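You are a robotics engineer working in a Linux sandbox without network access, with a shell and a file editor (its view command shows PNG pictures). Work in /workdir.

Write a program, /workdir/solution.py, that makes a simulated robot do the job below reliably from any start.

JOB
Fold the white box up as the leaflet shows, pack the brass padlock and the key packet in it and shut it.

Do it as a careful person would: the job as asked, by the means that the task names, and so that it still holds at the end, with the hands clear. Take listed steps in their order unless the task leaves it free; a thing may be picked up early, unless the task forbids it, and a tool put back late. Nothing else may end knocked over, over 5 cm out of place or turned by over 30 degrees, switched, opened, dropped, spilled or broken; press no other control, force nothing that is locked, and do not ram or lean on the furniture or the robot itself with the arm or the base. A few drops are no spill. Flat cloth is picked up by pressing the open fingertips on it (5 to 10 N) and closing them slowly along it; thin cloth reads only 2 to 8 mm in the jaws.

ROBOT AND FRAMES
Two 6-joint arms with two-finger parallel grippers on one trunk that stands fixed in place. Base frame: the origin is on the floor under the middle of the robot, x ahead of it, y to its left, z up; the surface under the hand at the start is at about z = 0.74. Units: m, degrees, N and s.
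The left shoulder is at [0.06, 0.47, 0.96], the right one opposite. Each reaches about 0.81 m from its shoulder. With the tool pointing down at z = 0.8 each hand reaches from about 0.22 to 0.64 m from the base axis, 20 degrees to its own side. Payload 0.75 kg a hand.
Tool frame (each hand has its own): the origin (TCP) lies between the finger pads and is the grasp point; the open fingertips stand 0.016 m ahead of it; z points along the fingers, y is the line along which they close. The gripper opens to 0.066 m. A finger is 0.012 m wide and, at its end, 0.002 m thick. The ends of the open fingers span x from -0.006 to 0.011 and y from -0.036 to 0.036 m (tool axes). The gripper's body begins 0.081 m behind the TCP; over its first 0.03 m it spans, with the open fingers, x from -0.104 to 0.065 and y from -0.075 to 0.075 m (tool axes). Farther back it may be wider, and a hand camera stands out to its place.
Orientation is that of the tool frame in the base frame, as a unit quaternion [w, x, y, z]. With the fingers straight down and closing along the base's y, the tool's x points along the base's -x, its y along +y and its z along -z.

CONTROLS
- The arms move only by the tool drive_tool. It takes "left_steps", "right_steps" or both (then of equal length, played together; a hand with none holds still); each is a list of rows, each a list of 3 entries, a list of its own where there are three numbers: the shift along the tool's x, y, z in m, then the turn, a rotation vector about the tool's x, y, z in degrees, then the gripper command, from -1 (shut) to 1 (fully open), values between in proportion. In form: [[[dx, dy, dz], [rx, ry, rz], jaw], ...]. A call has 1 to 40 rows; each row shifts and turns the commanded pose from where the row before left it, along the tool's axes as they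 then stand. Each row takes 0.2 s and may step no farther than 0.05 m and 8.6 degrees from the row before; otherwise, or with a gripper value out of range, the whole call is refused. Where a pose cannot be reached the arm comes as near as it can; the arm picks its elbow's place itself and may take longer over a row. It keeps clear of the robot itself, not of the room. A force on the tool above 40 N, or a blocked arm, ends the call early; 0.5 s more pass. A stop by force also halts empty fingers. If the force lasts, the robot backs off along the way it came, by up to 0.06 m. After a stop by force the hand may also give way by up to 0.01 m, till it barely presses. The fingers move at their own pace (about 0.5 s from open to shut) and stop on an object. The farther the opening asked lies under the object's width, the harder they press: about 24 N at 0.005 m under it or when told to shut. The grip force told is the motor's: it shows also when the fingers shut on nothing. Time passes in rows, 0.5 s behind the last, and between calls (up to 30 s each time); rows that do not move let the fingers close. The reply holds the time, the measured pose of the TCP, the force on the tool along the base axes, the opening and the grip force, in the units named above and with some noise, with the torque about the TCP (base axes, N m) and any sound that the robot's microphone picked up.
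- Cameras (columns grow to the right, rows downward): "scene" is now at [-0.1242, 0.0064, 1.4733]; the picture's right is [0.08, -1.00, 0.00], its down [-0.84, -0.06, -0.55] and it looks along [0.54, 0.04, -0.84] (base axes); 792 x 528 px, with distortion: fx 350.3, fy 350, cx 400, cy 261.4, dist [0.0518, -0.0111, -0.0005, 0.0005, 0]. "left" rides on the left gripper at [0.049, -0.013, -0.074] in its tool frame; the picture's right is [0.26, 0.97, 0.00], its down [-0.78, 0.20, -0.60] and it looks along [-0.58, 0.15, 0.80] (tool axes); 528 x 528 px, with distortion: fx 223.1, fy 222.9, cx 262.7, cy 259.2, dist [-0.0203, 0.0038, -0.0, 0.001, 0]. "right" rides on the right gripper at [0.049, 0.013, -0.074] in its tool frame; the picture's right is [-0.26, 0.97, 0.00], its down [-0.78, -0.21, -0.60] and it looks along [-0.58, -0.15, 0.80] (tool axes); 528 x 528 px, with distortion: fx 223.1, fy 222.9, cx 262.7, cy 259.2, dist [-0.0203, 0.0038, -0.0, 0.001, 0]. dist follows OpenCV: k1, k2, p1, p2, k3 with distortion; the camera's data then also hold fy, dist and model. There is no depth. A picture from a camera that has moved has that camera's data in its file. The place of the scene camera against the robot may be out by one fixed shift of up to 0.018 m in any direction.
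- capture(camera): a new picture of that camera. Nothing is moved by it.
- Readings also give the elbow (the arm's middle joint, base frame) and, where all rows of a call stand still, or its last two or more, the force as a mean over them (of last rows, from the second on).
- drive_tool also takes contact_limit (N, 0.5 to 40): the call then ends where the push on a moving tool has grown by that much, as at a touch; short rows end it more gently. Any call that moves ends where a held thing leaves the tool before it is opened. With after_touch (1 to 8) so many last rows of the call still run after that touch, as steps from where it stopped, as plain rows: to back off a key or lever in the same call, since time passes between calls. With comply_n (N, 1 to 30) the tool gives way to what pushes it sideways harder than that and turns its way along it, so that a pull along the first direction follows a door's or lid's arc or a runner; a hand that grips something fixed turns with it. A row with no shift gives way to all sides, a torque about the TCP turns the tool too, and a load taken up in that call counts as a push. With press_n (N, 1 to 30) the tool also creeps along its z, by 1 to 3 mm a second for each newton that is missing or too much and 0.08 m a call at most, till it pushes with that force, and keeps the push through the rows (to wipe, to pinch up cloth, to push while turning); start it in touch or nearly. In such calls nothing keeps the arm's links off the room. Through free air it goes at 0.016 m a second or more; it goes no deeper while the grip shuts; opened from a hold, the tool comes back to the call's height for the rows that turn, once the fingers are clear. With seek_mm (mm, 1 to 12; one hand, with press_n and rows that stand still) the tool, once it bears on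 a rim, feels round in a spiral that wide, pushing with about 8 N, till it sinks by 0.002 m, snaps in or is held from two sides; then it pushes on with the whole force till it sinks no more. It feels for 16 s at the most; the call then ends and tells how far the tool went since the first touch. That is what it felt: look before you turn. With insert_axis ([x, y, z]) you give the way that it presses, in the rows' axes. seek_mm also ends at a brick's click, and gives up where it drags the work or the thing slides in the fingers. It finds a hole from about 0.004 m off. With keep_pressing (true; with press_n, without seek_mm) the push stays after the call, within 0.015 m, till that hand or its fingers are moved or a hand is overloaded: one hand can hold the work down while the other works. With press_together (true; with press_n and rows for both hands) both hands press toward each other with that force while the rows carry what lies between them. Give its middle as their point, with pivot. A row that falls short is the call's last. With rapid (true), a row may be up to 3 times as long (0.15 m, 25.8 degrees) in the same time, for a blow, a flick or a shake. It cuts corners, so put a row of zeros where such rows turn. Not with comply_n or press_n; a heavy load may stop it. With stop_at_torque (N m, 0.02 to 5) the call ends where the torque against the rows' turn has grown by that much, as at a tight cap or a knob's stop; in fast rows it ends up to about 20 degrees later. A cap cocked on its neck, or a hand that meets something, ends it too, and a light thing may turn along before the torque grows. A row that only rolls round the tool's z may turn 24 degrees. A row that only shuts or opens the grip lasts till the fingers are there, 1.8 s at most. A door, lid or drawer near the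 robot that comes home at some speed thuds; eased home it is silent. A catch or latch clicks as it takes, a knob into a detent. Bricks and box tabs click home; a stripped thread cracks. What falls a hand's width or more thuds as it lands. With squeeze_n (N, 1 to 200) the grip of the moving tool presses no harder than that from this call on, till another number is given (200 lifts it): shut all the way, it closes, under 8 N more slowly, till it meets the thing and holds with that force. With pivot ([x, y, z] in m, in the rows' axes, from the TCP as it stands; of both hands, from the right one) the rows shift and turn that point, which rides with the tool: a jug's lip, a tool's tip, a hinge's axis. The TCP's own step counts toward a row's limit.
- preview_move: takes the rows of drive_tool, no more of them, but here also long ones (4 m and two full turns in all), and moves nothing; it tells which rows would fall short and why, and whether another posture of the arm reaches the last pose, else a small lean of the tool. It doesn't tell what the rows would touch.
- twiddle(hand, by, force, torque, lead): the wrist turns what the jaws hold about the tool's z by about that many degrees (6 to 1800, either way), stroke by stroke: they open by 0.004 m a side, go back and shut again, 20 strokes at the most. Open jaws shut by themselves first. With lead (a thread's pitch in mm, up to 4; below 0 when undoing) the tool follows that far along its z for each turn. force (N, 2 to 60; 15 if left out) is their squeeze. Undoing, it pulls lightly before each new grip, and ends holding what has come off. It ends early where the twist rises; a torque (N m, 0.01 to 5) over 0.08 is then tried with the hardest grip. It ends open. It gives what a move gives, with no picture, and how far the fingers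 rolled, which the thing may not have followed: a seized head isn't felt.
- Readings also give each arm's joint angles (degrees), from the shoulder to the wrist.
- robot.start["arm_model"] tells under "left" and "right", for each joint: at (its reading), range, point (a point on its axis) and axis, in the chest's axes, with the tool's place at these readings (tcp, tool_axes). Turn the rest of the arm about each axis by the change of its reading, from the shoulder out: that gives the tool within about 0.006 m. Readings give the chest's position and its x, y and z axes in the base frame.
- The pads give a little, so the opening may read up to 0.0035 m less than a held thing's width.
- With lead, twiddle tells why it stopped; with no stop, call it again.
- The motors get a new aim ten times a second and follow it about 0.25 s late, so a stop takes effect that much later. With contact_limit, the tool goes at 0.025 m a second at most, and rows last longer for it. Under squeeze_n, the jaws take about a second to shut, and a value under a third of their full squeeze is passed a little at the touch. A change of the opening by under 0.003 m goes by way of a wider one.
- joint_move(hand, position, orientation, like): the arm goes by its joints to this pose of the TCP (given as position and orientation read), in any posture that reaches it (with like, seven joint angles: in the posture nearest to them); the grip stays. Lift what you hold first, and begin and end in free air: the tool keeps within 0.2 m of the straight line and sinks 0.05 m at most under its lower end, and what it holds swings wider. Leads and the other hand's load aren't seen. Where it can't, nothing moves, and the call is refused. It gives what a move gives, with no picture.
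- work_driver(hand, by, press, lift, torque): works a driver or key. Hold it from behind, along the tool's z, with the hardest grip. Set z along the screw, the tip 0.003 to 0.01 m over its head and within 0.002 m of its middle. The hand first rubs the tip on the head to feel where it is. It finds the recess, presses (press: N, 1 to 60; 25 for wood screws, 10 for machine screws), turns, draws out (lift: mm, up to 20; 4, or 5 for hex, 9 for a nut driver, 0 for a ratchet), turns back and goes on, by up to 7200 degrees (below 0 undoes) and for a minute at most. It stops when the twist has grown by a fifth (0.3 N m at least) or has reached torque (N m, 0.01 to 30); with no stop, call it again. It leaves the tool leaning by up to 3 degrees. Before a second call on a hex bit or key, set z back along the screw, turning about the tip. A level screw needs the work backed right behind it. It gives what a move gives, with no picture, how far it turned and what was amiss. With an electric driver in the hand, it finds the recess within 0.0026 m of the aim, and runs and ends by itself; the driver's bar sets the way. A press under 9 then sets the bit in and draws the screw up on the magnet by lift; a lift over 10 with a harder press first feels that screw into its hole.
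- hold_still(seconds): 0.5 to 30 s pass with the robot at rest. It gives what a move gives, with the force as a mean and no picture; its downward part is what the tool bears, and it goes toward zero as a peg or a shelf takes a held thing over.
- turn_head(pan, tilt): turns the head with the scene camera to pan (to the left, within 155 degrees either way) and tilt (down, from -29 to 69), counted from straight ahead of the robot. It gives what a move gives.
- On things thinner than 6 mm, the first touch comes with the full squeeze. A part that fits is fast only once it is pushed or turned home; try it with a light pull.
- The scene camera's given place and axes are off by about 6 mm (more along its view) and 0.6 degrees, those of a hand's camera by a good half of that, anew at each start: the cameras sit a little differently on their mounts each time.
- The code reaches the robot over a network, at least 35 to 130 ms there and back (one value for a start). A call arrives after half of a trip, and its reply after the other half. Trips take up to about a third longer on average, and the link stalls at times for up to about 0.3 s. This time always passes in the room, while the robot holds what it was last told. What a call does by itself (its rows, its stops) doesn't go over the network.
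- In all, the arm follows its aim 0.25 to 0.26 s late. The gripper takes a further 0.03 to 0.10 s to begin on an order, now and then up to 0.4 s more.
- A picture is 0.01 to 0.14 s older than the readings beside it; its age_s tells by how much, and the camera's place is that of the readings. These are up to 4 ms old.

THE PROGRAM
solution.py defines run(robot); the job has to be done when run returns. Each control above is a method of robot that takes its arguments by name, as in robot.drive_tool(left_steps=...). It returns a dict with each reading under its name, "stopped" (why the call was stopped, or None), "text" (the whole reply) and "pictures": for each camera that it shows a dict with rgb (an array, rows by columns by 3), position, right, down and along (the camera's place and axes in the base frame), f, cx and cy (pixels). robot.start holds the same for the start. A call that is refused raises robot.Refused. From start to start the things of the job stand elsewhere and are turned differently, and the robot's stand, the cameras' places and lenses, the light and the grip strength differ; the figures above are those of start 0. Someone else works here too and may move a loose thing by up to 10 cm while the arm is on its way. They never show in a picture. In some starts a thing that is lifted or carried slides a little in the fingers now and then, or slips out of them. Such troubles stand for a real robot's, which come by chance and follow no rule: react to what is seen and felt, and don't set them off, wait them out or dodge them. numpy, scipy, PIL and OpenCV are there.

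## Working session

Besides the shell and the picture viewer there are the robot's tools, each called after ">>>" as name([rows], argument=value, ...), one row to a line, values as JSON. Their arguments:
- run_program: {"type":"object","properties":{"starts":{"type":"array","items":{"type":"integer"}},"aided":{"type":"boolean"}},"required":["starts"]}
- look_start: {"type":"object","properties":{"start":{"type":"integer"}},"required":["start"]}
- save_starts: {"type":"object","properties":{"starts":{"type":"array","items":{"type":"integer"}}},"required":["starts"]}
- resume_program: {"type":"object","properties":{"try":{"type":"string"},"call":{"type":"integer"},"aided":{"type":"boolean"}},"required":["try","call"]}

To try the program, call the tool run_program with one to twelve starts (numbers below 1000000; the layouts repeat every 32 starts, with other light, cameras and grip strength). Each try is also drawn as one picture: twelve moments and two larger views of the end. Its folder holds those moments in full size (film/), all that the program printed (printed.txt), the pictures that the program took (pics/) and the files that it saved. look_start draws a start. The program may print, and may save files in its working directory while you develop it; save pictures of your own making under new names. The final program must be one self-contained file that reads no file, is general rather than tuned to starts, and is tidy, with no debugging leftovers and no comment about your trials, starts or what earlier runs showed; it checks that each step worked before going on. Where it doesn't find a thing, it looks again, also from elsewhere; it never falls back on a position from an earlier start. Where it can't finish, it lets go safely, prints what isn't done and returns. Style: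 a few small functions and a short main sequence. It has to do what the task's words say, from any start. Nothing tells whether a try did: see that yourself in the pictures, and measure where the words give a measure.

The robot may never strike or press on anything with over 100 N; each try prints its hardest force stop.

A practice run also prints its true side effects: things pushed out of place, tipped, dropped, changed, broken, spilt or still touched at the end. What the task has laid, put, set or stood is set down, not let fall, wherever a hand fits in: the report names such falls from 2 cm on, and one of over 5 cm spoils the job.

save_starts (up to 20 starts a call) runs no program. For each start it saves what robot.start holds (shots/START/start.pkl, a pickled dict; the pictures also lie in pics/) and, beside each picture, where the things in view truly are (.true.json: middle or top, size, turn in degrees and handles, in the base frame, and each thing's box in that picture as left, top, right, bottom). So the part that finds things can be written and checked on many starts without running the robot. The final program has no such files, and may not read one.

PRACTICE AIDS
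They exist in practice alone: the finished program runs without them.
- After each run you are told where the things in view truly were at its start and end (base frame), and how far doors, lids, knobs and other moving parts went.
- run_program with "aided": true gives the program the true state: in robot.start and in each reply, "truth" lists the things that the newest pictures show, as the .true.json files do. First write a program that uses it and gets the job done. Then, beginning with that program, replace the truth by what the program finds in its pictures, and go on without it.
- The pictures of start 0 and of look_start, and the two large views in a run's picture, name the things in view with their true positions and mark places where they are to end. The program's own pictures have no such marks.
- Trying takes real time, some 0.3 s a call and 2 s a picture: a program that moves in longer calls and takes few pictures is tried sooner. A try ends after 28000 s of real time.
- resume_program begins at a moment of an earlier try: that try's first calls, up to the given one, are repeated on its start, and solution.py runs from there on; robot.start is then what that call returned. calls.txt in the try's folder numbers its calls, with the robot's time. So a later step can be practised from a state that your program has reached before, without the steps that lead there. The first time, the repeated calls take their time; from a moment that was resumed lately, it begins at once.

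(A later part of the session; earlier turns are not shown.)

```bash
cd /workdir && wc -l dev/*.py && cat dev/core.py
```

```text
    1 dev/calib.py
    8 dev/cam.py
  270 dev/core.py
   59 dev/dbg.py
   24 dev/e1.py
   13 dev/e10.py
   29 dev/e11.py
   25 dev/e12.py
   30 dev/e13.py
   23 dev/e2.py
   25 dev/e3.py
   18 dev/e4.py
   23 dev/e5.py
   25 dev/e6.py
   28 dev/e7.py
   27 dev/e8.py
   33 dev/e9.py
   16 dev/f1.py
   24 dev/f2.py
   27 dev/f3.py
   25 dev/f4.py
   29 dev/f5.py
   27 dev/f6.py
   31 dev/f7.py
   33 dev/f8.py
   54 dev/f9.py
   20 dev/g1.py
   27 dev/kin.py
   51 dev/lib0.py
   53 dev/lib1.py
  107 dev/lib2.py
   50 dev/mock.py
   17 dev/mont.py
  363 dev/ops.py
  100 dev/ops_old.py
   12 dev/tips.py
   48 dev/vis0.py
 1775 total
import itertools

import cv2
import numpy as np
from scipy.ndimage import gaussian_filter, map_coordinates
from scipy.optimize import least_squares
from scipy.spatial.transform import Rotation

X, Y, Z = np.eye(3)
MM = 0.001
TABLE = 0.74
OPEN = 0.066


class Trouble(Exception):
    pass


# ---------------------------------------------------------------- geometry

def unit(v):
    return np.asarray(v, float) / np.linalg.norm(v)


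def spin(vector):
    """Rotation matrix of a rotation vector in degrees."""
    return cv2.Rodrigues(np.radians(np.asarray(vector, float)))[0]


def rot(axis, degrees):
    return spin(np.asarray(axis, float) * degrees)


def turn_between(A, B):
    return Rotation.from_matrix(A.T @ B).as_rotvec(degrees=True)


def frame(z, y):
    """Tool axes with the fingers along z, closing along y."""
    z = unit(z)
    y = unit(y - z * np.dot(y, z))
    return np.column_stack([np.cross(y, z), y, z])


def sind(a):
    return np.sin(np.radians(a))


def cosd(a):
    return np.cos(np.radians(a))


def atand(y, x):
    return np.degrees(np.arctan2(y, x))


# ---------------------------------------------------------------- the arms

SHOULDER = {'left': np.array([0.06, 0.47, 0.96]), 'right': np.array([0.06, -0.47, 0.96])}
JOINT_SIGN = {'left': np.array([-1, 1, 1, -1, 1, -1]), 'right': np.ones(6)}
UPPER, BEND, FORE, HAND = 0.3059, 11.15, 0.3, 0.2
LOWEST, HIGHEST = np.array([-170, -100, 5, -140, 12, -170]), np.array([170, 70, 170, 140, 124, 170])
GAIN = np.array([1.3, 5.2, 4.2, 1.0, 1.4, 0.6])     # N m per degree of lag
FLIP = np.array([[0., 0, 1], [0, 1, 0], [-1, 0, 0]])


def links(name, q):
    """Joint axes, a point on each, and the tool's pose."""
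    A = rot(Z, q[0])
    elbow = SHOULDER[name] + A @ rot(Y, q[1] + BEND) @ Z * UPPER
    F = A @ rot(Y, q[1] + q[2] - 90)
    G = F @ rot(X, q[3])
    R = G @ rot(Y, q[4]) @ rot(X, q[5]) @ FLIP
    wrist = elbow + F[:, 0] * FORE
    axes = np.array([Z, A[:, 1], A[:, 1], F[:, 0], G[:, 1], R[:, 2]])
    return axes, np.array([SHOULDER[name], SHOULDER[name], elbow, wrist, wrist, wrist]), wrist + R[:, 2] * HAND, R


def fk(name, q):
    return links(name, q)[2:]


def ik(name, p, R):
    w = p - R[:, 2] * HAND - SHOULDER[name]
    d = np.linalg.norm(w)
    if not 0.1 < d < UPPER + FORE - 0.001:
        return None
    azimuth, rise = atand(w[1], w[0]), atand(w[2], np.hypot(w[0], w[1]))
    a = np.degrees(np.arccos((UPPER ** 2 + d * d - FORE ** 2) / (2 * UPPER * d)))
    b = np.degrees(np.arccos((FORE ** 2 + d * d - UPPER ** 2) / (2 * FORE * d)))
    M = (rot(Z, azimuth) @ rot(Y, b - rise)).T @ R @ FLIP.T
    return np.array([azimuth, 90 - rise - a - BEND, a + b + BEND, atand(M[1, 0], -M[2, 0]),
                     np.degrees(np.arccos(np.clip(M[0, 0], -1, 1))), atand(M[0, 1], M[0, 2])])


def fingertip(R, gap, finger):
    """The lowest corner of a fingertip (finger -1 or 1; 0 is midway), in tool axes."""
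    return np.array([3.85 * MM - 5 * MM * np.clip(R[2, 0] / 0.08, -1, 1), finger * gap / 2, 16.3 * MM])


class Pose:
    """Where a fingertip is, how the tool stands, the jaw's gap, how much farther it is told to shut, and the push."""

    def __init__(self, tip, R, gap=0.0, finger=0, bite=0.0, push=(0, 0, 0)):
        self.tip, self.R, self.gap, self.finger = np.array(tip, float), R, gap, finger
        self.bite, self.push = bite, np.array(push, float)

    def but(self, **changes):
        return Pose(**{**vars(self), **changes})

    def shifted(self, by, **changes):
        return self.but(tip=self.tip + by, **changes)

    def tcp(self):
        return self.tip - self.R @ fingertip(self.R, self.gap, self.finger)

    def about(self, finger):
        """The same pose, told by another finger."""
        return self.but(tip=self.tcp() + self.R @ fingertip(self.R, self.gap, finger), finger=finger)

    def toward(self, other, t):
        mix = {k: getattr(self, k) * (1 - t) + getattr(other, k) * t for k in ('tip', 'gap', 'bite', 'push')}
        return self.but(R=self.R @ spin(turn_between(self.R, other.R) * t), **mix)


# Balls (x, y, z, radius in tool axes) that cover the hand behind its fingers.
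BALLS = np.array([[0, 55, -98, 22], [0, -55, -98, 22], [0, 0, -105, 36], [-78, 0, -98, 28], [44, 0, -88, 25],
                  [0, 0, -150, 40], [0, 0, -200, 40], [0, 0, -45, 26]]) * MM


def balls(pose):
    return pose.tcp() + BALLS[:, :3] @ pose.R.T


def strain(arm, poses, rims=None):
    """How near these poses come to the arm's limits, the table, the robot's plate, the other hand and the given points.

    Under 1 is within bounds."""
    worst, before, others = 0, None, balls(arm.other.pose)
    for pose in poses:
        p, hand = pose.tcp(), balls(pose)
        q = ik(arm.name, p, pose.R)
        if q is None:
            return 9
        plate = (np.maximum(hand[:, 0] - 0.175, hand[:, 2] - 0.845) - BALLS[:, 3]).min()
        apart = (np.linalg.norm(hand[:, None] - others, axis=2) - BALLS[:, 3:] - BALLS[:, 3]).min()
        if rims is not None:
            apart = min(apart, (np.linalg.norm(hand[:-1, None] - rims, axis=2) - BALLS[:-1, 3:]).min() + 0.015)
        worst = max(worst, (np.linalg.norm(p - pose.R[:, 2] * HAND - SHOULDER[arm.name]) - 0.47) / 0.11,
                    1 - np.minimum(q - LOWEST, HIGHEST - q).min() / 25,
                    1 - ((hand[:, 2] - BALLS[:, 3]).min() - TABLE - 0.005) / 0.03, 1 - plate / 0.04, 1 - (apart - 0.01) / 0.05,
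                    0 if before is None else np.abs(q - before).max() / 120)
        before = q
    return worst


class Arm:
    def __init__(self, robot, name):
        self.robot, self.name = robot, name
        self.errors = np.zeros(15)      # joint offsets, tool turn, tool shift and base shift that the readings lack
        self.read(robot.start)
        self.pose = Pose(Z, np.eye(3), min(self.opening, OPEN))
        self.take_measured()

    def true(self, q, errors=None):
        e = self.errors if errors is None else errors
        p, R = fk(self.name, q + e[:6])
        R = R @ spin(e[6:9])
        return p + (R @ e[9:12] + e[12:]) * MM, R

    def joints(self, pose):
        e = self.errors
        q = ik(self.name, pose.tcp() - (pose.R @ e[9:12] + e[12:]) * MM, pose.R @ spin(e[6:9]).T)
        if q is None:
            raise Trouble(f'a pose is out of the {self.name} arm\'s reach')
        return q - e[:6]

    def read(self, reply):
        name = self.name
        self.read_pose = np.array(reply[name + '_position']), Rotation.from_quat(np.roll(reply[name + '_orientation'], -1)).as_matrix()
        q = np.delete(reply[name + '_joint angles'], 2) * JOINT_SIGN[name]
        finer = ik(name, *self.read_pose)
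        self.read_q = finer if finer is not None and np.abs(finer - q).max() < 1 else q
        self.opening, self.grip = reply[name + '_opening'], reply[name + '_finger_force']
        self.force = np.array(reply[name + '_contact_force'])

    def measured(self):
        p, R = self.true(self.read_q)
        return self.pose.but(tip=p + R @ fingertip(R, self.opening, self.pose.finger), R=R, gap=self.opening)

    def take_measured(self):
        """Go on from where the arm has stopped."""
        self.aim, self.q, self.sense, self.load, self.adrift = self.read_pose, self.read_q, np.zeros(6), np.zeros(3), True
        self.pose = self.measured().but(push=(0, 0, 0), gap=self.pose.gap)

    def row(self, q, pose):
        """A row that brings the joints to q, allowing for their sag, their friction and the push."""
        self.sense = np.clip(self.sense + 8 * (q - self.q), -1, 1)
        axes, points, p, R = links(self.name, q)
        tip = p + R @ fingertip(R, pose.gap, pose.finger)
        lever = np.linalg.norm(((points[3] + tip) / 2 - points[0])[:2]) - 0.345
        sag = np.array([0, -0.87 - 2.9 * lever, -0.3, 0, 0, 0])
        play = np.array([0.1, 0.67 + lever, 0.35, 0.2, 0.35, 0.3])
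        aim = fk(self.name, q + sag + play * self.sense + np.cross(axes, tip - points) @ (pose.push + self.load) / GAIN)
        row = [(self.aim[1].T @ (aim[0] - self.aim[0])).tolist(), turn_between(self.aim[1], aim[1]).tolist(),
               float(np.clip((pose.gap - pose.bite) / (OPEN / 2) - 1, -1, 1))]
        self.aim, self.q, self.pose = aim, q, pose
        return row

    def line(self, poses, step=0.02, turn=5):
        """Rows that take the fingertip straight from pose to pose."""
        rows = []
        for goal in poses:
            start = self.pose.about(goal.finger)
            n = max(np.linalg.norm(goal.tip - start.tip) / step, np.linalg.norm(turn_between(start.R, goal.R)) / turn,
                    np.linalg.norm(goal.push - start.push) / 6, abs(goal.gap - start.gap) * abs(goal.finger) / 0.012, 1)
            n = int(np.ceil(n - 0.01))
            for pose in (start.toward(goal, (i + 1) / n) for i in range(n)):
                rows.append(self.row(self.joints(pose), pose))
        return rows

    def swing(self, goal):
        """Rows that go by the joints, through free air."""
        q0, q1 = self.q, self.joints(goal)
        for n in itertools.count(1):
            way = [q0 + (q1 - q0) * i / n for i in range(n + 1)]
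            tools = [fk(self.name, q) for q in way]
            if all(np.linalg.norm(a[0] - b[0]) < 0.09 and np.linalg.norm(turn_between(a[1], b[1])) < 16
                   for a, b in zip(tools, tools[1:])):
                return [self.row(q, goal) for q in way[1:]]

    def home(self, goal):
        """A joint move, which also fixes where the commanded pose is."""
        q = self.joints(goal)
        p, R = fk(self.name, q)
        reply = self.robot.joint_move(hand=self.name, position=p.tolist(), orientation=np.roll(Rotation.from_matrix(R).as_quat(), 1).tolist(),
                                      like=np.insert(q * JOINT_SIGN[self.name], 2, 0).tolist())
        self.read(reply)
        self.take_measured()
        self.aim, self.adrift = (p, R), False

    def stiffen(self, share=0.7, most=14):
        """Push harder by a share of the force that keeps the fingertip from its place."""
        axes, points, p, R = links(self.name, self.q)
        levers = np.cross(axes, self.pose.tip - points)
        self.load = self.load + share * np.linalg.solve(levers.T @ (levers / np.degrees(GAIN)[:, None]), self.pose.tip - self.measured().tip)
        self.load *= most / max(most, np.linalg.norm(self.load))

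    def go(self, *poses, step=0.02, turn=5, **options):
        return drive({self: self.line(poses, step, turn)}, **options)


def drive(plans, **options):
    """Play the rows of one or both arms. True if they ran to their end."""
    n = max(map(len, plans.values()))
    plans = {arm: rows + [[[0, 0, 0], [0, 0, 0], rows[-1][2]]] * (n - len(rows)) for arm, rows in plans.items()}
    robot = next(iter(plans)).robot
    for i in range(0, n, 40):
        steps = {arm.name + '_steps': rows[i:i + 40] for arm, rows in plans.items()}
        rapid = any(np.linalg.norm(r[0]) > 0.049 or np.linalg.norm(r[1]) > 8.5 for rows in steps.values() for r in rows)
        reply = robot.drive_tool(**steps, **options, **({'rapid': True} if rapid else {}))
        for arm in plans:
            arm.read(reply)
        if reply['stopped'] or 'out of reach' in reply['text']:
            first = next(iter(plans))
            for arm in (first, first.other):
                arm.read(reply)
                arm.take_measured()
            return False
    return True
```

```bash
cd /workdir && cat dev/ops.py
```

```text
# ---------------------------------------------------------------- the box

CARD = 3 * MM


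def mirrored(half):
    return half + [(-x, y) for x, y in reversed(half)]


# Each panel of the flat blank, in mm: the panel it hangs on, the way out across its crease, how far out that is, and its outline.
PANELS = {
    'floor': (None, (0, 0), 0, mirrored([(86.5, -71.6), (86.5, 71.6)])),
    'front': ('floor', (0, -1), 71.6, mirrored([(87, -124.7), (87, -71.6)])),
    'top': ('front', (0, -1), 124.7, mirrored([(85, -131.5), (85, -124.7)])),
    'inner': ('top', (0, -1), 131.5, mirrored([(30, -182.6), (31, -185.7), (64, -185.7), (65, -182.6), (82.5, -182.6), (84.6, -131.5)])),
    'back': ('floor', (0, 1), 71.6, mirrored([(86.5, 71.6), (86.5, 124.4)])),
    'lid': ('back', (0, 1), 124.4, mirrored([(82, 124.4), (82, 257.5)])),
    'flap': ('lid', (0, 1), 257.5, mirrored([(77.5, 257.5), (65.5, 301.6)])),
}
for s in (1, -1):
    PANELS['side', s] = 'floor', (s, 0), 86.5, [(86.5 * s, -68.3), (139.5 * s, -68.3), (139.5 * s, 68.3), (86.5 * s, 68.3)]
    PANELS['wing', s] = 'lid', (s, 0), 82, [(x * s, y) for x, y in (
        (82, 131), (90, 132.5), (99, 138), (108, 148), (117, 161.5), (126.6, 180), (126.6, 232.7), (82, 250.4))]
    for e in (1, -1):
        PANELS['ear', s, e] = ('side', s), (0, e), 68.3, [(x * s, y * e) for x, y in (
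            (89.5, 68.3), (137.6, 68.3), (137.6, 107.5), (128, 127.8), (89.5, 127.8))]


class Box:
    """Where the blank lies and how far each crease is bent. Its x runs across it and its y toward the lid."""

    def __init__(self, centre, yaw, bends=None):
        self.centre, self.yaw, self.bends = np.array([centre[0], centre[1], TABLE]), yaw, dict(bends or {})
        self.R = rot(Z, yaw)
        self.x, self.y = self.R[:, 0], self.R[:, 1]

    def __call__(self, x, y, z=0):
        """The place so many mm from the middle of the floor's underside."""
        return self.centre + self.R @ [x, y, z] * MM

    def placed(self):
        """For each panel, the turn and shift that take the middle of its card from the flat blank to the base frame."""
        frames = {None: (self.R, self(0, 0, 1.5))}
        for name, (parent, out, far, _) in PANELS.items():
            R, t = frames[parent]
            bend, crease = rot((out[1], -out[0], 0), self.bends.get(name, 0)), np.array([*out, 0]) * far * MM
            frames[name] = R @ bend, t + R @ (crease - bend @ crease)
        return frames

    def on(self, panel, x, y, off=0, bends=()):
        """A place of the flat blank, so far off the card's outer face, where these bends would take it."""
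        R, t = Box(self.centre, self.yaw, {**self.bends, **dict(bends)}).placed()[panel]
        return t + R @ [x, y, -1.5 - off] * MM

    def rims(self, but=()):
        """Points along the edges of the panels."""
        frames, points = self.placed(), []
        for name, (_, _, _, outline) in PANELS.items():
            flat = np.c_[outline, np.zeros(len(outline))] * MM
            along = np.vstack([flat + (np.roll(flat, 1, 0) - flat) * t for t in np.arange(5) / 5])
            points += [] if name in but else [along @ frames[name][0].T + frames[name][1]]
        return np.vstack(points)


def easiest(options, uprightness=0, rims=None):
    """Of (arm, poses, anything) choices, the one that strains its arm least and, if that is asked for, leans least."""
    return min(options, key=lambda option: max(strain(option[0], option[1], rims), 0.6 * bool(uprightness))
               + uprightness * np.arccos(min(1, -option[1][0].R[2, 2])))


def travel(*moves):
    """Take each (arm, pose) there through free air."""
    plans = {}
    for arm, goal in moves:
        above, arm.load = arm.pose.shifted(Z * max(0, TABLE + 0.1 - arm.pose.tip[2]), push=(0, 0, 0)), np.zeros(3)
        if arm.adrift:
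            arm.go(above, step=0.03)
            arm.home(above)
        rows = arm.line([above], step=0.03) if arm.pose.tip[2] < TABLE + 0.085 else []
        over = goal.shifted(Z * max(0, TABLE + 0.1 - goal.tip[2]))
        plans[arm] = rows + arm.swing(over) + arm.line([goal], step=0.025)
    if not drive(plans):
        raise Trouble('a hand met something on its way')


class Straddle:
    """Poses with one finger on each side of a crease. Lengths are in mm from the crease, on top of the card."""

    def __init__(self, hinge, out, flip, lean):
        self.hinge, self.out, self.flip, self.lean = hinge, out, flip, lean

    def pose(self, finger, out, up, roll, gap, push=0, bite=0):
        R = rot(np.cross(self.out, Z), roll) @ rot(self.out, self.lean) @ frame(-Z, -self.out * self.flip)
        return Pose(self.hinge + (self.out * out + Z * up) * MM, R, gap * MM, finger * self.flip, bite * MM, -Z * push)

    def inner(self, inside, roll, gap, lift=0, push=0, bite=0):
        return self.pose(1, -inside, lift, roll, gap, push, bite)

    def outer(self, out, up, roll=0, gap=66, push=0, bite=0):
        return self.pose(-1, out, up, roll, gap, push, bite)


def straddles(arms, hinges, out):
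    for arm, hinge, flip, lean in itertools.product(arms, hinges, (1, -1), range(-40, 41, 10)):
        at = Straddle(hinge, out, flip, lean)
        yield arm, [at.inner(8, -3, 66), at.inner(8, 18, 60), at.inner(30, 40, 20)], at


def ratchet(arm, at, length, angle, tilt, top, key, inside=None):
    """Pinch a flap that stands at this angle by its edge, roll it up and shut the jaws on it. Gives how far it went."""
    inside = inside or min(61 - length * cosd(angle), length - 10, 12 if angle == 0 else 66)

    def gap(roll):
        return inside * cosd(roll) + np.sqrt(max(length ** 2 - (length * sind(angle) + inside * sind(roll)) ** 2, 300))
    arm.go(at.inner(inside, tilt, 66, lift=3), at.inner(inside, tilt, 66, lift=-1), at.inner(inside, tilt, 66, push=22), step=0.012)
    arm.go(*[at.inner(inside, tilt, gap(0) - 1, push=22, bite=14)] * 3, squeeze_n=11)
    BRIEF.append('%.0f/%.0f' % (arm.opening / MM, arm.grip))
    peak = 0
    if arm.grip > 3 or angle > 40:
        arm.go(*[at.inner(inside, roll, gap(roll) - 2, push=push, bite=14) for roll, push in ((8, 22), (top / 2, 19), (top, 14))], turn=3.5)
        while angle > 20 and arm.opening > 0.013 and not arm.adrift:
            before = arm.opening / MM
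            arm.go(at.inner(inside, top, max(before - 11, 10), push=8, bite=4))
            if before - arm.opening / MM < 4:
                break
        ahead = (arm.opening / MM - inside * cosd(top)) / length
        if ahead < 0.1:
            peak = 180 - atand(length - inside, 0.75 * inside + 12)
        elif arm.grip > 3:
            peak = top + np.degrees(np.arcsin(min((length * sind(angle) + inside * sind(top)) / length, 0.7)))
        BRIEF.append('>%.0f(%.0f)' % (TR[key[0]]['now'], peak))
        arm.go(at.inner(inside, top, 66, push=5), squeeze_n=200)
    arm.go(at.inner(inside, 0, 66, lift=4), turn=7, squeeze_n=200)
    return peak


def crease(arm, at, length, key, hold, goal=115, top=40):
    peak = 0
    for attempt, tilt in enumerate((-2.8, -3.1, -2.6) * 3):
        if arm.adrift or not attempt:
            hold_down(arm.other, hold) if attempt else 0
            travel((arm, at.inner(min(61 - length, 12), -2.8, 66, lift=12)))
        angle = max(0.585 * (peak - 14), 0)
        peak = max(peak, ratchet(arm, at, length, angle, tilt if angle < 8 else 0, top, key))
        if peak > goal:
            break
    arm.go(at.inner(28, 10, 66, lift=20), at.inner(28, 10, 66, lift=70), turn=7)
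    print(key, ' '.join(BRIEF), angles(key)); BRIEF.clear()


def press_over(arm, hinge, out, length, start, end, force, key):
    """Push a standing flap over with the shut fingertips and press it down, so that it springs back to upright."""
    def pose(R, angle, off=2, push=0):
        along, normal = out * cosd(angle) + Z * sind(angle), out * sind(angle) - Z * cosd(angle)
        return Pose(hinge + (along * (length - 7) + normal * off) * MM, R, push=-normal * push)
    turn = atand(out[1], out[0])
    _, _, R = easiest(((arm, [pose(R, start, 16), pose(R, end)], R) for R in stances(arm, hinge, (turn, turn + 180), (0, 10, 20, 30))), 0.5)
    travel((arm, pose(R, start, 18)))
    arm.go(*[pose(R, a, push=a / 20) for a in np.linspace(start, end - 12, 6)], step=0.012)
    for push in np.arange(11, force, 4.):
        tip = arm.measured().tip - hinge
        show('press %.0f %.0f' % (atand(tip[2], tip @ out) + 3, np.hypot(tip[2], tip @ out) / MM), arm, key)
        if np.linalg.norm(arm.force) > 31 or atand(tip[2], tip @ out) + 3 > end or arm.adrift:
            break
        arm.go(pose(R, end - 12, push=push))
    arm.robot.hold_still(seconds=4)
    show('held', arm, key)
    arm.go(*[pose(R, a) for a in (end - 20, end - 45, end - 70)], pose(R, end - 80, 12).shifted(Z * 0.03))


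def wall_grip(box, side, along, flip, lean):
    """A pose with the open jaws round a standing side."""
    out = box.x * side
    return Pose(box(90 * side, along, 28), rot(out, lean) @ frame(-Z, out * flip), 0.046)


def take_side(arm, box, side, pose):
    """Shut the jaws on a side and stand it upright."""
    travel((arm, pose.shifted(box.x * side * 0.006)))
    shut = pose.shifted(-box.x * side * 0.003, gap=CARD, bite=0.01)
    arm.go(shut.toward(pose, 0.4), shut, shut, squeeze_n=200)
    return shut


def slide(arms, box, side, goal):
    """Take a standing side and slide the blank to the goal."""
    arm, (here, there), _ = easiest((arm, [wall_grip(b, side, along, flip, lean) for b in (box, goal)], None)
                                    for arm in arms for along in (-30, 0, 30) for flip in (1, -1) for lean in range(-40, 41, 10))
    take_side(arm, box, side, here)
    show('grip', arm)
    arm.go(there.shifted(-goal.x * side * 0.003, gap=CARD, bite=0.01), step=0.012, turn=3)
    show('slid', arm)
    arm.go(there, there, there.shifted(Z * 0.06))
    return arm


def upright(arm, lean, toward, turn):
    """Tool axes with the fingers down, the hand leaning toward a bearing, and the jaws closing along another."""
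    return rot(rot(Z, toward) @ Y, lean) @ frame(-Z, rot(Z, turn) @ X)


def stances(arm, place, turns, leans=(0, 10, 20, 30, 40)):
    to = SHOULDER[arm.name] - place
    for lean, aside, turn in itertools.product(leans, (-60, -30, 0, 30, 60), turns):
        if lean or not aside:
            yield upright(arm, lean, atand(to[1], to[0]) + aside, turn)


def hold_down(arm, place, toward=None):
    """Press the shut fingertips on the card so that it cannot slide."""
    choices = stances(arm, place, range(0, 360, 30), (20, 30, 40)) if toward is None else (
        upright(arm, 35, atand(toward[1], toward[0]), atand(toward[1], toward[0]) + turn) for turn in (0, 180))
    _, (pose,) = easiest((arm, [Pose(place, R)]) for R in choices)
    travel((arm, pose.shifted(Z * 0.01)))
    arm.go(pose, pose.but(push=-20 * Z), step=0.006)


def fold_ear(arm, box, side, end, reach):
    """One hand holds the side upright while the other pushes its ear round with the shut fingertips."""
    def place(angle, off):
        along, in_ = np.array([0, end]), np.array([-side, 0])
        return box(*np.array([86.5 * side, 68.3 * end]) + along * (36 * cosd(angle) + off * sind(angle)) + in_ * (36 * sind(angle) - off * cosd(angle)), 52)
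    holder = arm.other
    grips = [wall_grip(box, side, 0, flip, lean * end * side) for flip in (1, -1) for lean in (33, 38)]
    _, (grip,) = easiest((holder, [grip]) for grip in grips if grip.R[:, 0] @ box.y * end > 0)
    take_side(holder, box, side, grip)
    show('held %.2f' % strain(holder, [grip]), holder)
    way = [place(-15, 22)] + [place(angle, 10) for angle in np.linspace(-15, reach, 9)]
    _, poses = easiest(((arm, [Pose(p + R[:, 2] * 0.018, R) for p in way[::3]])
                        for R in stances(arm, way[4], range(0, 360, 30), (0, 10, 20, 30))), 0.5)
    R = poses[0].R
    poses = [Pose(p + R[:, 2] * 0.018, R) for p in way]
    show('ear strain %.2f' % strain(arm, poses), arm)
    travel((arm, poses[0]))
    arm.go(*poses[1:6], step=0.012)
    show('half', arm)
    arm.go(*poses[6:], step=0.012)
    show('swept', arm)
    arm.go(poses[-2].shifted(Z * 0.005), poses[-3].shifted(Z * 0.015), poses[-4].shifted(Z * 0.05))
    holder.go(grip, grip)


def across_front(arm, box, way):
    """The easiest of the ways that a function gives for the jaws across the front wall."""
    ats = (Straddle(box(0, -71.6, 3), -box.y, flip, lean) for flip in (1, -1) for lean in range(-30, 31, 10))
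    return easiest(((arm, way(at), at) for at in ats), 0.3)[1:]


def tip_up(arm, box, end):
    """Take a side and tilt the box, so that this end of the blank comes off the table."""
    _, (grip,), side = easiest(((arm, [wall_grip(box, side, 0, flip, lean * end)], side) for side in (1, -1) for flip in (1, -1)
                                for lean in (30 * side, 38 * side)), 0.3)
    shut = take_side(arm, box, side, grip)
    tilt, edge = rot(box.x, 7 * end), box(0, -71.6 * end)
    arm.go(shut.but(tip=edge + tilt @ (shut.tip - edge) + Z * 0.012, R=tilt @ shut.R), step=0.008, turn=3)
    show('tipped %.2f' % strain(arm, [grip]), arm)
    return grip, shut


def raise_front(arm, box):
    """One hand lifts the blank by a side while the other slides a finger under the front wall, then raises it."""
    poses, at = across_front(arm, box, lambda at: [at.outer(130, 3, -45), at.outer(95, 3, -45)] + [
        at.outer(88 * cosd(a), 88 * sind(a), -45) for a in (15, 30, 45)] + [at.outer(62 * cosd(a), 62 * sind(a), -50) for a in (60, 75, 88)])
    print('arc', at.lean, at.flip, '%.2f' % strain(arm, poses))
    travel((arm, poses[0]))
    grip, shut = tip_up(arm.other, box, -1)
    arm.go(poses[1], step=0.01)
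    show('under', arm)
    arm.other.go(shut, grip, grip, step=0.01)
    hold_down(arm.other, box(0, 22, 3), box.y)
    show('held', arm.other)
    arm.go(*poses[2:5], step=0.012)
    show('up', arm)
    arm.go(*poses[5:], step=0.012)
    show('upright', arm)
    arm.go(*poses[-2:-4:-1], at.outer(115, 25, -45))
    show('free', arm)


def roll_in(arm, box):
    """One finger stands the front wall up and rolls the inner wall over, while the other backs it, until the tabs click."""
    def way(at):
        poses = [at.inner(-110, -45, 50, lift=58), at.inner(-80, -45, 50, lift=58)]
        poses += [at.inner(-90 * cosd(a), -45, 50, lift=90 * sind(a)) for a in (45, 60, 75, 90)]
        poses += [at.inner(16, -45, 50, lift=87), at.inner(30, -44, 50, lift=76)]
        return poses + [at.outer(1.5, *row) for row in ((35, -32, 45), (35, -9, 37), (32, 0, 32), (26, 0, 26), (21, 0, 19), (18, 0, 10))]
    poses, at = across_front(arm, box, way)
    print('roll', at.lean, at.flip, '%.2f' % strain(arm, poses))
    travel((arm, poses[0]))
    for i, j in ((1, 5), (5, 6), (6, 7), (7, 8), (8, 9), (9, 10), (10, 11), (11, 12), (12, 13), (13, 14)):
        arm.go(*[p.but(bite=0.003 * (j > 9) + 0.006 * (j > 13)) for p in poses[i:j] + [poses[j - 1]]], step=0.008, turn=4, squeeze_n=200)
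        show('r%d %s' % (j, arm.load.round()), arm)
        arm.stiffen()
    arm.robot.capture(camera='scene')
    arm.load *= 0
    arm.go(at.outer(8, 18, 0, 26), at.outer(8, 18, 0, 26), at.outer(8, 80, 0, 26))
    show('free', arm)


def grasps(arm, place, yaw):
    """Poses with the open jaws round a thing, closing along a bearing."""
    for flip, lean in itertools.product((0, 180), range(-40, 41, 10)):
        jaw = rot(Z, yaw + flip) @ X
        yield Pose([place[0], place[1], TABLE + 0.004], rot(jaw, lean) @ frame(-Z, jaw), OPEN), flip, lean


def lid_place(box, angle, along, off=0):
    back = min(0.55 * angle, 86)
    return box.on('lid', 0, 124.4 + along, off, {'back': back, 'lid': angle - back})


def toward_lid(arm, box, way):
    """The easiest of the ways that a function gives for a hand that leans toward the lid."""
    def stance(aside, turn):
        return lambda lean: rot(box.y, aside) @ rot(box.x, -lean) @ frame(-Z, rot(Z, turn) @ box.x)
    return easiest(((arm, way(stance(aside, turn))) for aside in (-20, -10, 0, 10, 20) for turn in (0, 90, 180, 270)), 0.3)[1]


def raise_lid(arm, box):
    """One hand tips the box while the other gets under the lid, then stands it up."""
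    poses = toward_lid(arm, box, lambda R: [Pose(box(0, 285, 6), R(45)), Pose(box(0, 243, 6), R(45))] + [
        Pose(lid_place(box, angle, 108, max(0, 22 - angle / 3)), R(45 - angle / 10)) for angle in range(15, 106, 15)])
    print('lid %.2f' % strain(arm, poses))
    travel((arm, poses[0]))
    grip, shut = tip_up(arm.other, box, 1)
    arm.go(poses[1], step=0.01)
    show('under', arm)
    arm.other.go(shut, shut.but(push=-10 * Z), step=0.01)
    arm.go(*poses[2:5], step=0.015)
    show('up', arm)
    arm.go(*poses[5:], step=0.015)
    show('upright', arm)
    arm.go(*poses[-2:-6:-1], poses[-5].shifted(box.y * 0.04))
    arm.other.go(grip, grip)
    show('free', arm)


def shut_lid(arm, box):
    """One hand holds the front wall down while the other brings the lid over and presses it home."""
    hold_down(arm.other, box(0, -68.5, 56))
    show('held', arm.other)
    start = box.bends['back'] + box.bends['lid']
    angles = [*np.linspace(start, 120, 6), 130, 140, 150, 160, 170, 180]
    poses = toward_lid(arm, box, lambda R: [Pose(lid_place(box, start, 105, 35), R(45))] + [
        Pose(lid_place(box, angle, 105, max(0, 22 - angle / 3)), R(50 - angle / 8)) for angle in angles])
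    print('shut %.2f' % strain(arm, poses))
    travel((arm, poses[0]))
    arm.go(*poses[1:7], step=0.015)
    for pose in poses[7:]:
        show('s', arm)
        arm.stiffen()
        arm.go(pose, step=0.008)
    show('down', arm)
    arm.go(poses[-1].shifted(-box.y * 0.005, push=-10 * Z), poses[-1].shifted(-box.y * 0.005, push=-10 * Z))
    show('pressed', arm)
    arm.robot.hold_still(seconds=5)
    arm.load *= 0
    arm.go(poses[-1], poses[-1].shifted(Z * 0.01), step=0.005)
    show('eased', arm)
    arm.go(poses[-1].shifted(Z * 0.06), step=0.01)
    show('off', arm)
```

```bash
cd /workdir && cat dev/dbg.py dev/g1.py dev/f9.py dev/mock.py mk.sh; cat runs/046_start27/printed.txt | head -30
```

```text
import pickle
np.set_printoptions(suppress=True, linewidth=200)
SHORT = {'white box ' + k: v for k, v in {'right side': 'R', 'left side': 'L', 'right front ear': 'rf', 'left front ear': 'lf', 'right back ear': 'rb', 'left back ear': 'lb', 'front wall': 'F', 'wall top': 'T', 'inner wall': 'I', 'back wall': 'B', 'lid': 'lid', 'right lid wing': 'rw', 'left lid wing': 'lw', 'lid flap': 'flap'}.items()}
TR, LOG = {}, []
class Spy:
    def __init__(s, robot): s.robot = robot; s.start = robot.start; s.Refused = robot.Refused; s.note(robot.start)
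    def note(s, r):
        for t in r.get('truth', []): TR[SHORT.get(t['name'], t['name'])] = t
        TR['t'] = r.get('t', TR.get('t'))
    def __getattr__(s, k):
        def call(**kw):
            r = getattr(s.robot, k)(**kw); s.note(r); s.last = r
            ex = [l for l in r['text'].split('\n') if l and not l.startswith(('t:', 'left_', 'right_', 'chest', 'head pan', 'left joints', 'right joints', 'stops so far'))]
            if ex and k != 'capture': print('  !', r['t'], ' | '.join(ex)[:170])
            return r
        return call
def angles(keys=None): return ' '.join('%s=%.0f' % (k, TR[k]['now']) for k in (keys or SHORT.values()) if k in TR and (keys or abs(TR[k]['now']) > 1))
def where(): b = TR['white box']; return 't%.0f box %.0f %.0f %.0f %s t%s' % (TR['t'], b['centre'][0] * 1000, b['centre'][1] * 1000, b['centre'][2] * 1000, b['yaw'], b['tilt'])
def state(a):
    m = a.measured(); return '%s e%s r%s F%s g%.1f/%.0f' % (a.name[0], ((m.tip - a.pose.tip) * 1000).round().astype(int), (a.pose.R @ turn_between(a.pose.R, m.R)).round().astype(int), a.force.round().astype(int), a.opening * 1000, a.grip)
def true_box():
    b = TR['white box']; Rb = rot(Z, b['yaw']); c = np.array([b['centre'][0], b['centre'][1], TABLE])
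    return c, Rb
def which(robot):
    return {-10.2: 1, 25.3: 23, 18.9: 27}[min((-10.2, 25.3, 18.9), key=lambda v: abs(v - robot.start['head pan, tilt'][0]))]
def parked(a): s = 1 if a.name == 'left' else -1; return Pose([0.33, 0.4 * s, 0.95], frame(-Z, rot(Z, -15 * s) @ Y), OPEN)
def begin(robot, home=True):
    robot = Spy(robot); L, R = Arm(robot, 'left'), Arm(robot, 'right')
    L.other, R.other = R, L
    for a in (L, R):
        a.errors = np.array(CAL[which(robot), a.name]); a.take_measured()
        if home: a.home(parked(a))
    robot.capture(camera='scene')
    return robot, L, R

_drive = drive
def drive(plans, **kw):
    ok = _drive(plans, **kw)
    for a in plans:
        if ok: LOG.append(dict(name=a.name, aim=ik(a.name, *a.aim), q=a.q, sense=a.sense, qm=a.read_q, push=a.pose.push, F=a.force, M=np.array(a.robot.last[a.name + '_torque']), t=TR['t']))
    return ok

VERBOSE, SEEN = [True], {}
def show(t, arm, key=None):
    if key is None and VERBOSE[0]: key = [k for k in SHORT.values() if k in TR and abs(TR[k]['now'] - SEEN.get(k, 0)) > 1.5]; SEEN.update({k: TR[k]['now'] for k in key}); key = key or ['F']
    if not VERBOSE[0]: return
    w = where(); print(' ', t, w if w.split()[2:] != SEEN.get('w') else '', angles(key), state(arm)); SEEN['w'] = w.split()[2:]
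KEYS = dict(R=('side', 1), L=('side', -1), rf=('ear', 1, -1), lf=('ear', -1, -1), rb=('ear', 1, 1), lb=('ear', -1, 1), F='front', T='top', I='inner', B='back', lid='lid', flap='flap', rw=('wing', 1), lw=('wing', -1))
def see(robot):
    return Box(TR['white box']['centre'], TR['white box']['yaw'], {v: TR[k]['now'] for k, v in KEYS.items() if k in TR})
def ready(a): s = 1 if a.name == 'left' else -1; return Pose([0.38, 0.17 * s - 0.02, 0.88], upright(a, 20, 90 * s, 0), a.pose.gap)
def run(robot):
    try: main(robot)
    except Trouble as e: print('TROUBLE', e, where(), angles())
def resume(robot):
    robot, L, R = begin(robot, False)
    for a in (L, R): a.home(a.pose.shifted(Z * 0.01))
    return robot, L, R
BRIEF = []
def trial(robot, arm, side, P, roll, down, key, y=30):
    box = see(robot); L = 53
    _, poses, at = easiest(((arm, [at.outer(L + 8, -3, roll), at.outer(20, 45, roll)], at) for at in
                            (Straddle(box(86.5 * side, y, 3), box.x * side, flip, lean) for flip in (1, -1) for lean in range(-40, 41, 5))), 0.3)
    out = at.out
    def p(a): return at.outer(L * cosd(a), L * sind(a) - 3, roll).but(push=-(out * cosd(a) + Z * sind(a)) * P + (Z * cosd(a) - out * sind(a)) * min(a / 4, 3))
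    if arm.pose.tip[2] > 0.8 or arm.adrift: travel((arm, at.outer(L + 8, 8, roll))); print('lean', at.lean, '%.2f' % strain(arm, poses))
    arm.go(at.outer(L + 8, 8, roll), at.outer(L + 8, -3, roll), at.outer(L + 8, -3, roll, push=down), at.outer(L, -3, roll, push=down).but(push=-Z * down - out * 4),
           at.outer(L, -3, roll).but(push=-Z * down - out * (P + 3)), step=0.008)
    s1 = state(arm)
    arm.go(p(6), p(13))
    print(P, roll, down, angles([key]), s1[2:-8], '|', state(arm)[2:-8], where()[-22:])
    arm.go(at.outer(L + 8, 12, roll))
def main(robot):
    robot, L, R = begin(robot)
    for side, key in ((1, 'R'), (-1, 'L')):
        hold_down(L, see(robot)(-40 * side, -30, 3))
        for P, roll, down in ((8, -6, 4), (12, -6, 4), (16, -6, 4), (12, -12, 4), (12, -6, 8), (12, -12, 8)):
            trial(robot, R, side, P, roll, down, key)
        travel((L, ready(L)), (R, ready(R)))
def move(robot, L, name, off, goal, high=0.03, up=0):
    t = TR[name]
    _, (a, b) = easiest(((L, [a, b]) for a, f, l in grasps(L, t['centre'], t['yaw'] + off) for b, f2, l2 in grasps(L, goal, 0) if l == l2), 0.3)
    travel((L, a))
    b = b.shifted(Z * up)
    L.go(*[a.but(gap=0.04, bite=0.04)] * 3, squeeze_n=200)
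    L.go(a.but(gap=0.04, bite=0.04).shifted(Z * high), b.but(gap=0.04, bite=0.04).shifted(Z * high), b.but(gap=0.04, bite=0.04))
    L.go(b.but(gap=0.054), b.but(gap=0.054), b.but(gap=0.054).shifted(Z * 0.07))
def flap_up(robot, holder, arm, hinges, out, length, key, place, end, force):
    box = see(robot)
    hold_down(holder, box(*place))
    arm, poses, at = easiest(straddles([arm], [box(*h, 3) for h in hinges], box.R @ [*out, 0]), 0.3)
    crease(arm, at, length, [key], box(*place), goal=100)
    if holder.adrift: hold_down(holder, box(*place))
    box = see(robot)
    VERBOSE[0] = True; press_over(arm, box(*hinges[0], 1.5), box.R @ [*out, 0], length, 55, end, force, [key]); VERBOSE[0] = False
    travel((holder, holder.pose.shifted(Z * 0.08, push=(0, 0, 0))))
    print(where(), angles())
def main(robot):
    robot, L, R = begin(robot)
    VERBOSE[0] = False
    for n, off, g in (('brass padlock', 0, (0.46, 0.27)), ('key packet', 90, (0.33, 0.27))):
        move(robot, L, n, off, g)
    flap_up(robot, L, R, [(86.5, 0), (86.5, 45)], (1, 0), 53, 'R', (0, -160, 3), 154, 40)
    slide([R], see(robot), 1, Box([0.395, -0.02], 180))
    flap_up(robot, L, R, [(-86.5, 0), (-86.5, 45)], (-1, 0), 53, 'L', (0, -160, 3), 154, 40)
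    for side in (1, -1):
        for arm, end in ((R, 1), (L, -1)):
            travel((L, ready(L)), (R, ready(R)))
            fold_ear(arm, see(robot), side, end, 160)
    travel((L, ready(L)), (R, ready(R)))
    print(where(), angles())
    VERBOSE[0] = True
    raise_front(L, see(robot))
    roll_in(L, see(robot))
    travel((L, ready(L)), (R, ready(R)))
    robot.capture(camera='left'); robot.capture(camera='right')
    print(where(), angles())
    VERBOSE[0] = False
    if TR['I']['now'] < 80 and TR['t'] > 0: return
    flap_up(robot, L, R, [(82, 206)], (1, 0), 44.6, 'rw', (0, 20, 3), 172, 20)
    flap_up(robot, L, R, [(-82, 206)], (-1, 0), 44.6, 'lw', (0, 20, 3), 172, 20)
    flap_up(robot, L, R, [(0, 257.5)], (0, 1), 44.1, 'flap', (0, 20, 3), 172, 20)
    travel((L, ready(L)), (R, ready(R)))
    VERBOSE[0] = True
    raise_lid(R, see(robot))
    travel((L, ready(L)), (R, parked(R)))
    box = see(robot)
    for n, off, x in (('brass padlock', 0, 32), ('key packet', 90, -32)):
        move(robot, L, n, off, box(x, 5), 0.08, 0.003)
    shut_lid(R, see(robot))
    travel((L, parked(L)), (R, parked(R)))
    robot.capture(camera='scene')
    print(where(), angles())
import sys, pickle, json, os, copy
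import numpy as np
S=int(sys.argv[1]); G={}
exec(open('/workdir/solution.py').read(),G)
from scipy.spatial.transform import Rotation as Rot
q2R=lambda q:Rot.from_quat(np.roll(q,-1)).as_matrix()
class Robot:
    class Refused(Exception): pass
    def __init__(s):
        s.t0=0; s.start=pickle.load(open(f'/workdir/shots/{S}/start.pkl','rb')); s.start['truth']=json.load(open(f'/workdir/shots/{S}/pics/000_scene.true.json'))['things']
        s.st={k:v for k,v in s.start.items() if k!='pictures'}; s.st['text']=''; s.st['stopped']=None; s.q={}; s.n=0; s.lo={}; s.hi={}
        s.P={n:(np.array(s.st[n+'_position']),q2R(s.st[n+'_orientation'])) for n in('left','right')}
    def drive_tool(s,**kw):
        for n in('left','right'):
            p,R=s.P[n]
            for d,w,j in kw.get(n+'_steps',[]):
                assert np.linalg.norm(d)<=0.05*(3 if kw.get('rapid') else 1) and np.linalg.norm(w)<=8.6*(3 if kw.get('rapid') else 1) and abs(j)<=1,(d,w,j)
                p=p+R@d; R=R@Rot.from_rotvec(w,degrees=True).as_matrix(); s.n+=1
                q=s.q[n]=G['ik'](n,p,R); s.st[n+'_opening']=(j+1)*0.033
                s.lo[n]=np.minimum(s.lo.get(n,q),q); s.hi[n]=np.maximum(s.hi.get(n,q),q)
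                s.st[n+'_joint angles']=np.insert(q*(np.array([-1,1,1,-1,1,-1]) if n=='left' else 1),2,0).tolist()
            s.P[n]=p,R; s.st[n+'_position']=p.tolist(); s.st[n+'_orientation']=np.roll(Rot.from_matrix(R).as_quat(),1).tolist()
        return dict(s.st)
    def joint_move(s,hand,position,orientation,like=None):
        s.P[hand]=np.array(position),q2R(orientation); s.q[hand]=G['ik'](hand,*s.P[hand])
        return s.drive_tool(**{hand+'_steps':[[[0,0,0],[0,0,0],s.st[hand+'_opening']/0.0331-1]]})
    def capture(s,camera,**k): return dict(text='',truth=s.st['truth'],pictures={camera:s.start['pictures'][camera]})
    def hold_still(s,**kw): return dict(s.st)
    def turn_head(s,**kw): return dict(s.st)
_read=G['Arm'].read
def read(a,r):
    _read(a,r)
    if hasattr(a,'pose'): a.opening=a.pose.gap; a.grip=8
G['Arm'].read=read
def setnow(**k):
    for t in r.st['truth']:
        if G['SHORT'].get(t['name']) in k: t['now']=k[G['SHORT'][t['name']]]
def wrap(name,after):
    f=G.get(name)
    def g(*a,**k):
        o=f(*a,**k); after(*a); return o
    if f: G[name]=g
def slid(arms,box,side,goal):
    for t in r.st['truth']:
        if t['name']=='white box': t['centre']=list(goal.centre); t['yaw']=goal.yaw
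wrap('slide',slid); wrap('fold_ear',lambda *a:setnow(R=70,L=70,rf=75,lf=75,rb=75,lb=75))
os.chdir('/workdir/tmp'); r=Robot()
import io,contextlib
with contextlib.redirect_stdout(io.StringIO()) if len(sys.argv)<3 else contextlib.nullcontext(): G['run'](r)
print('ok rows',r.n); [print(n,r.lo[n].round(),r.hi[n].round()) for n in r.lo]
#!/bin/sh
cd /workdir; cat dev/core.py dev/calib.py dev/dbg.py "$@" > solution.py
  ! 10.5 stopped in row 10 (right hand): the force on the tool passed its limit at 40 N (the readings are from after the stop) (hand on the other arm); the commanded pose is now t
TROUBLE a hand met something on its way t10 box 413 -32 741 -168.0 t0 
```

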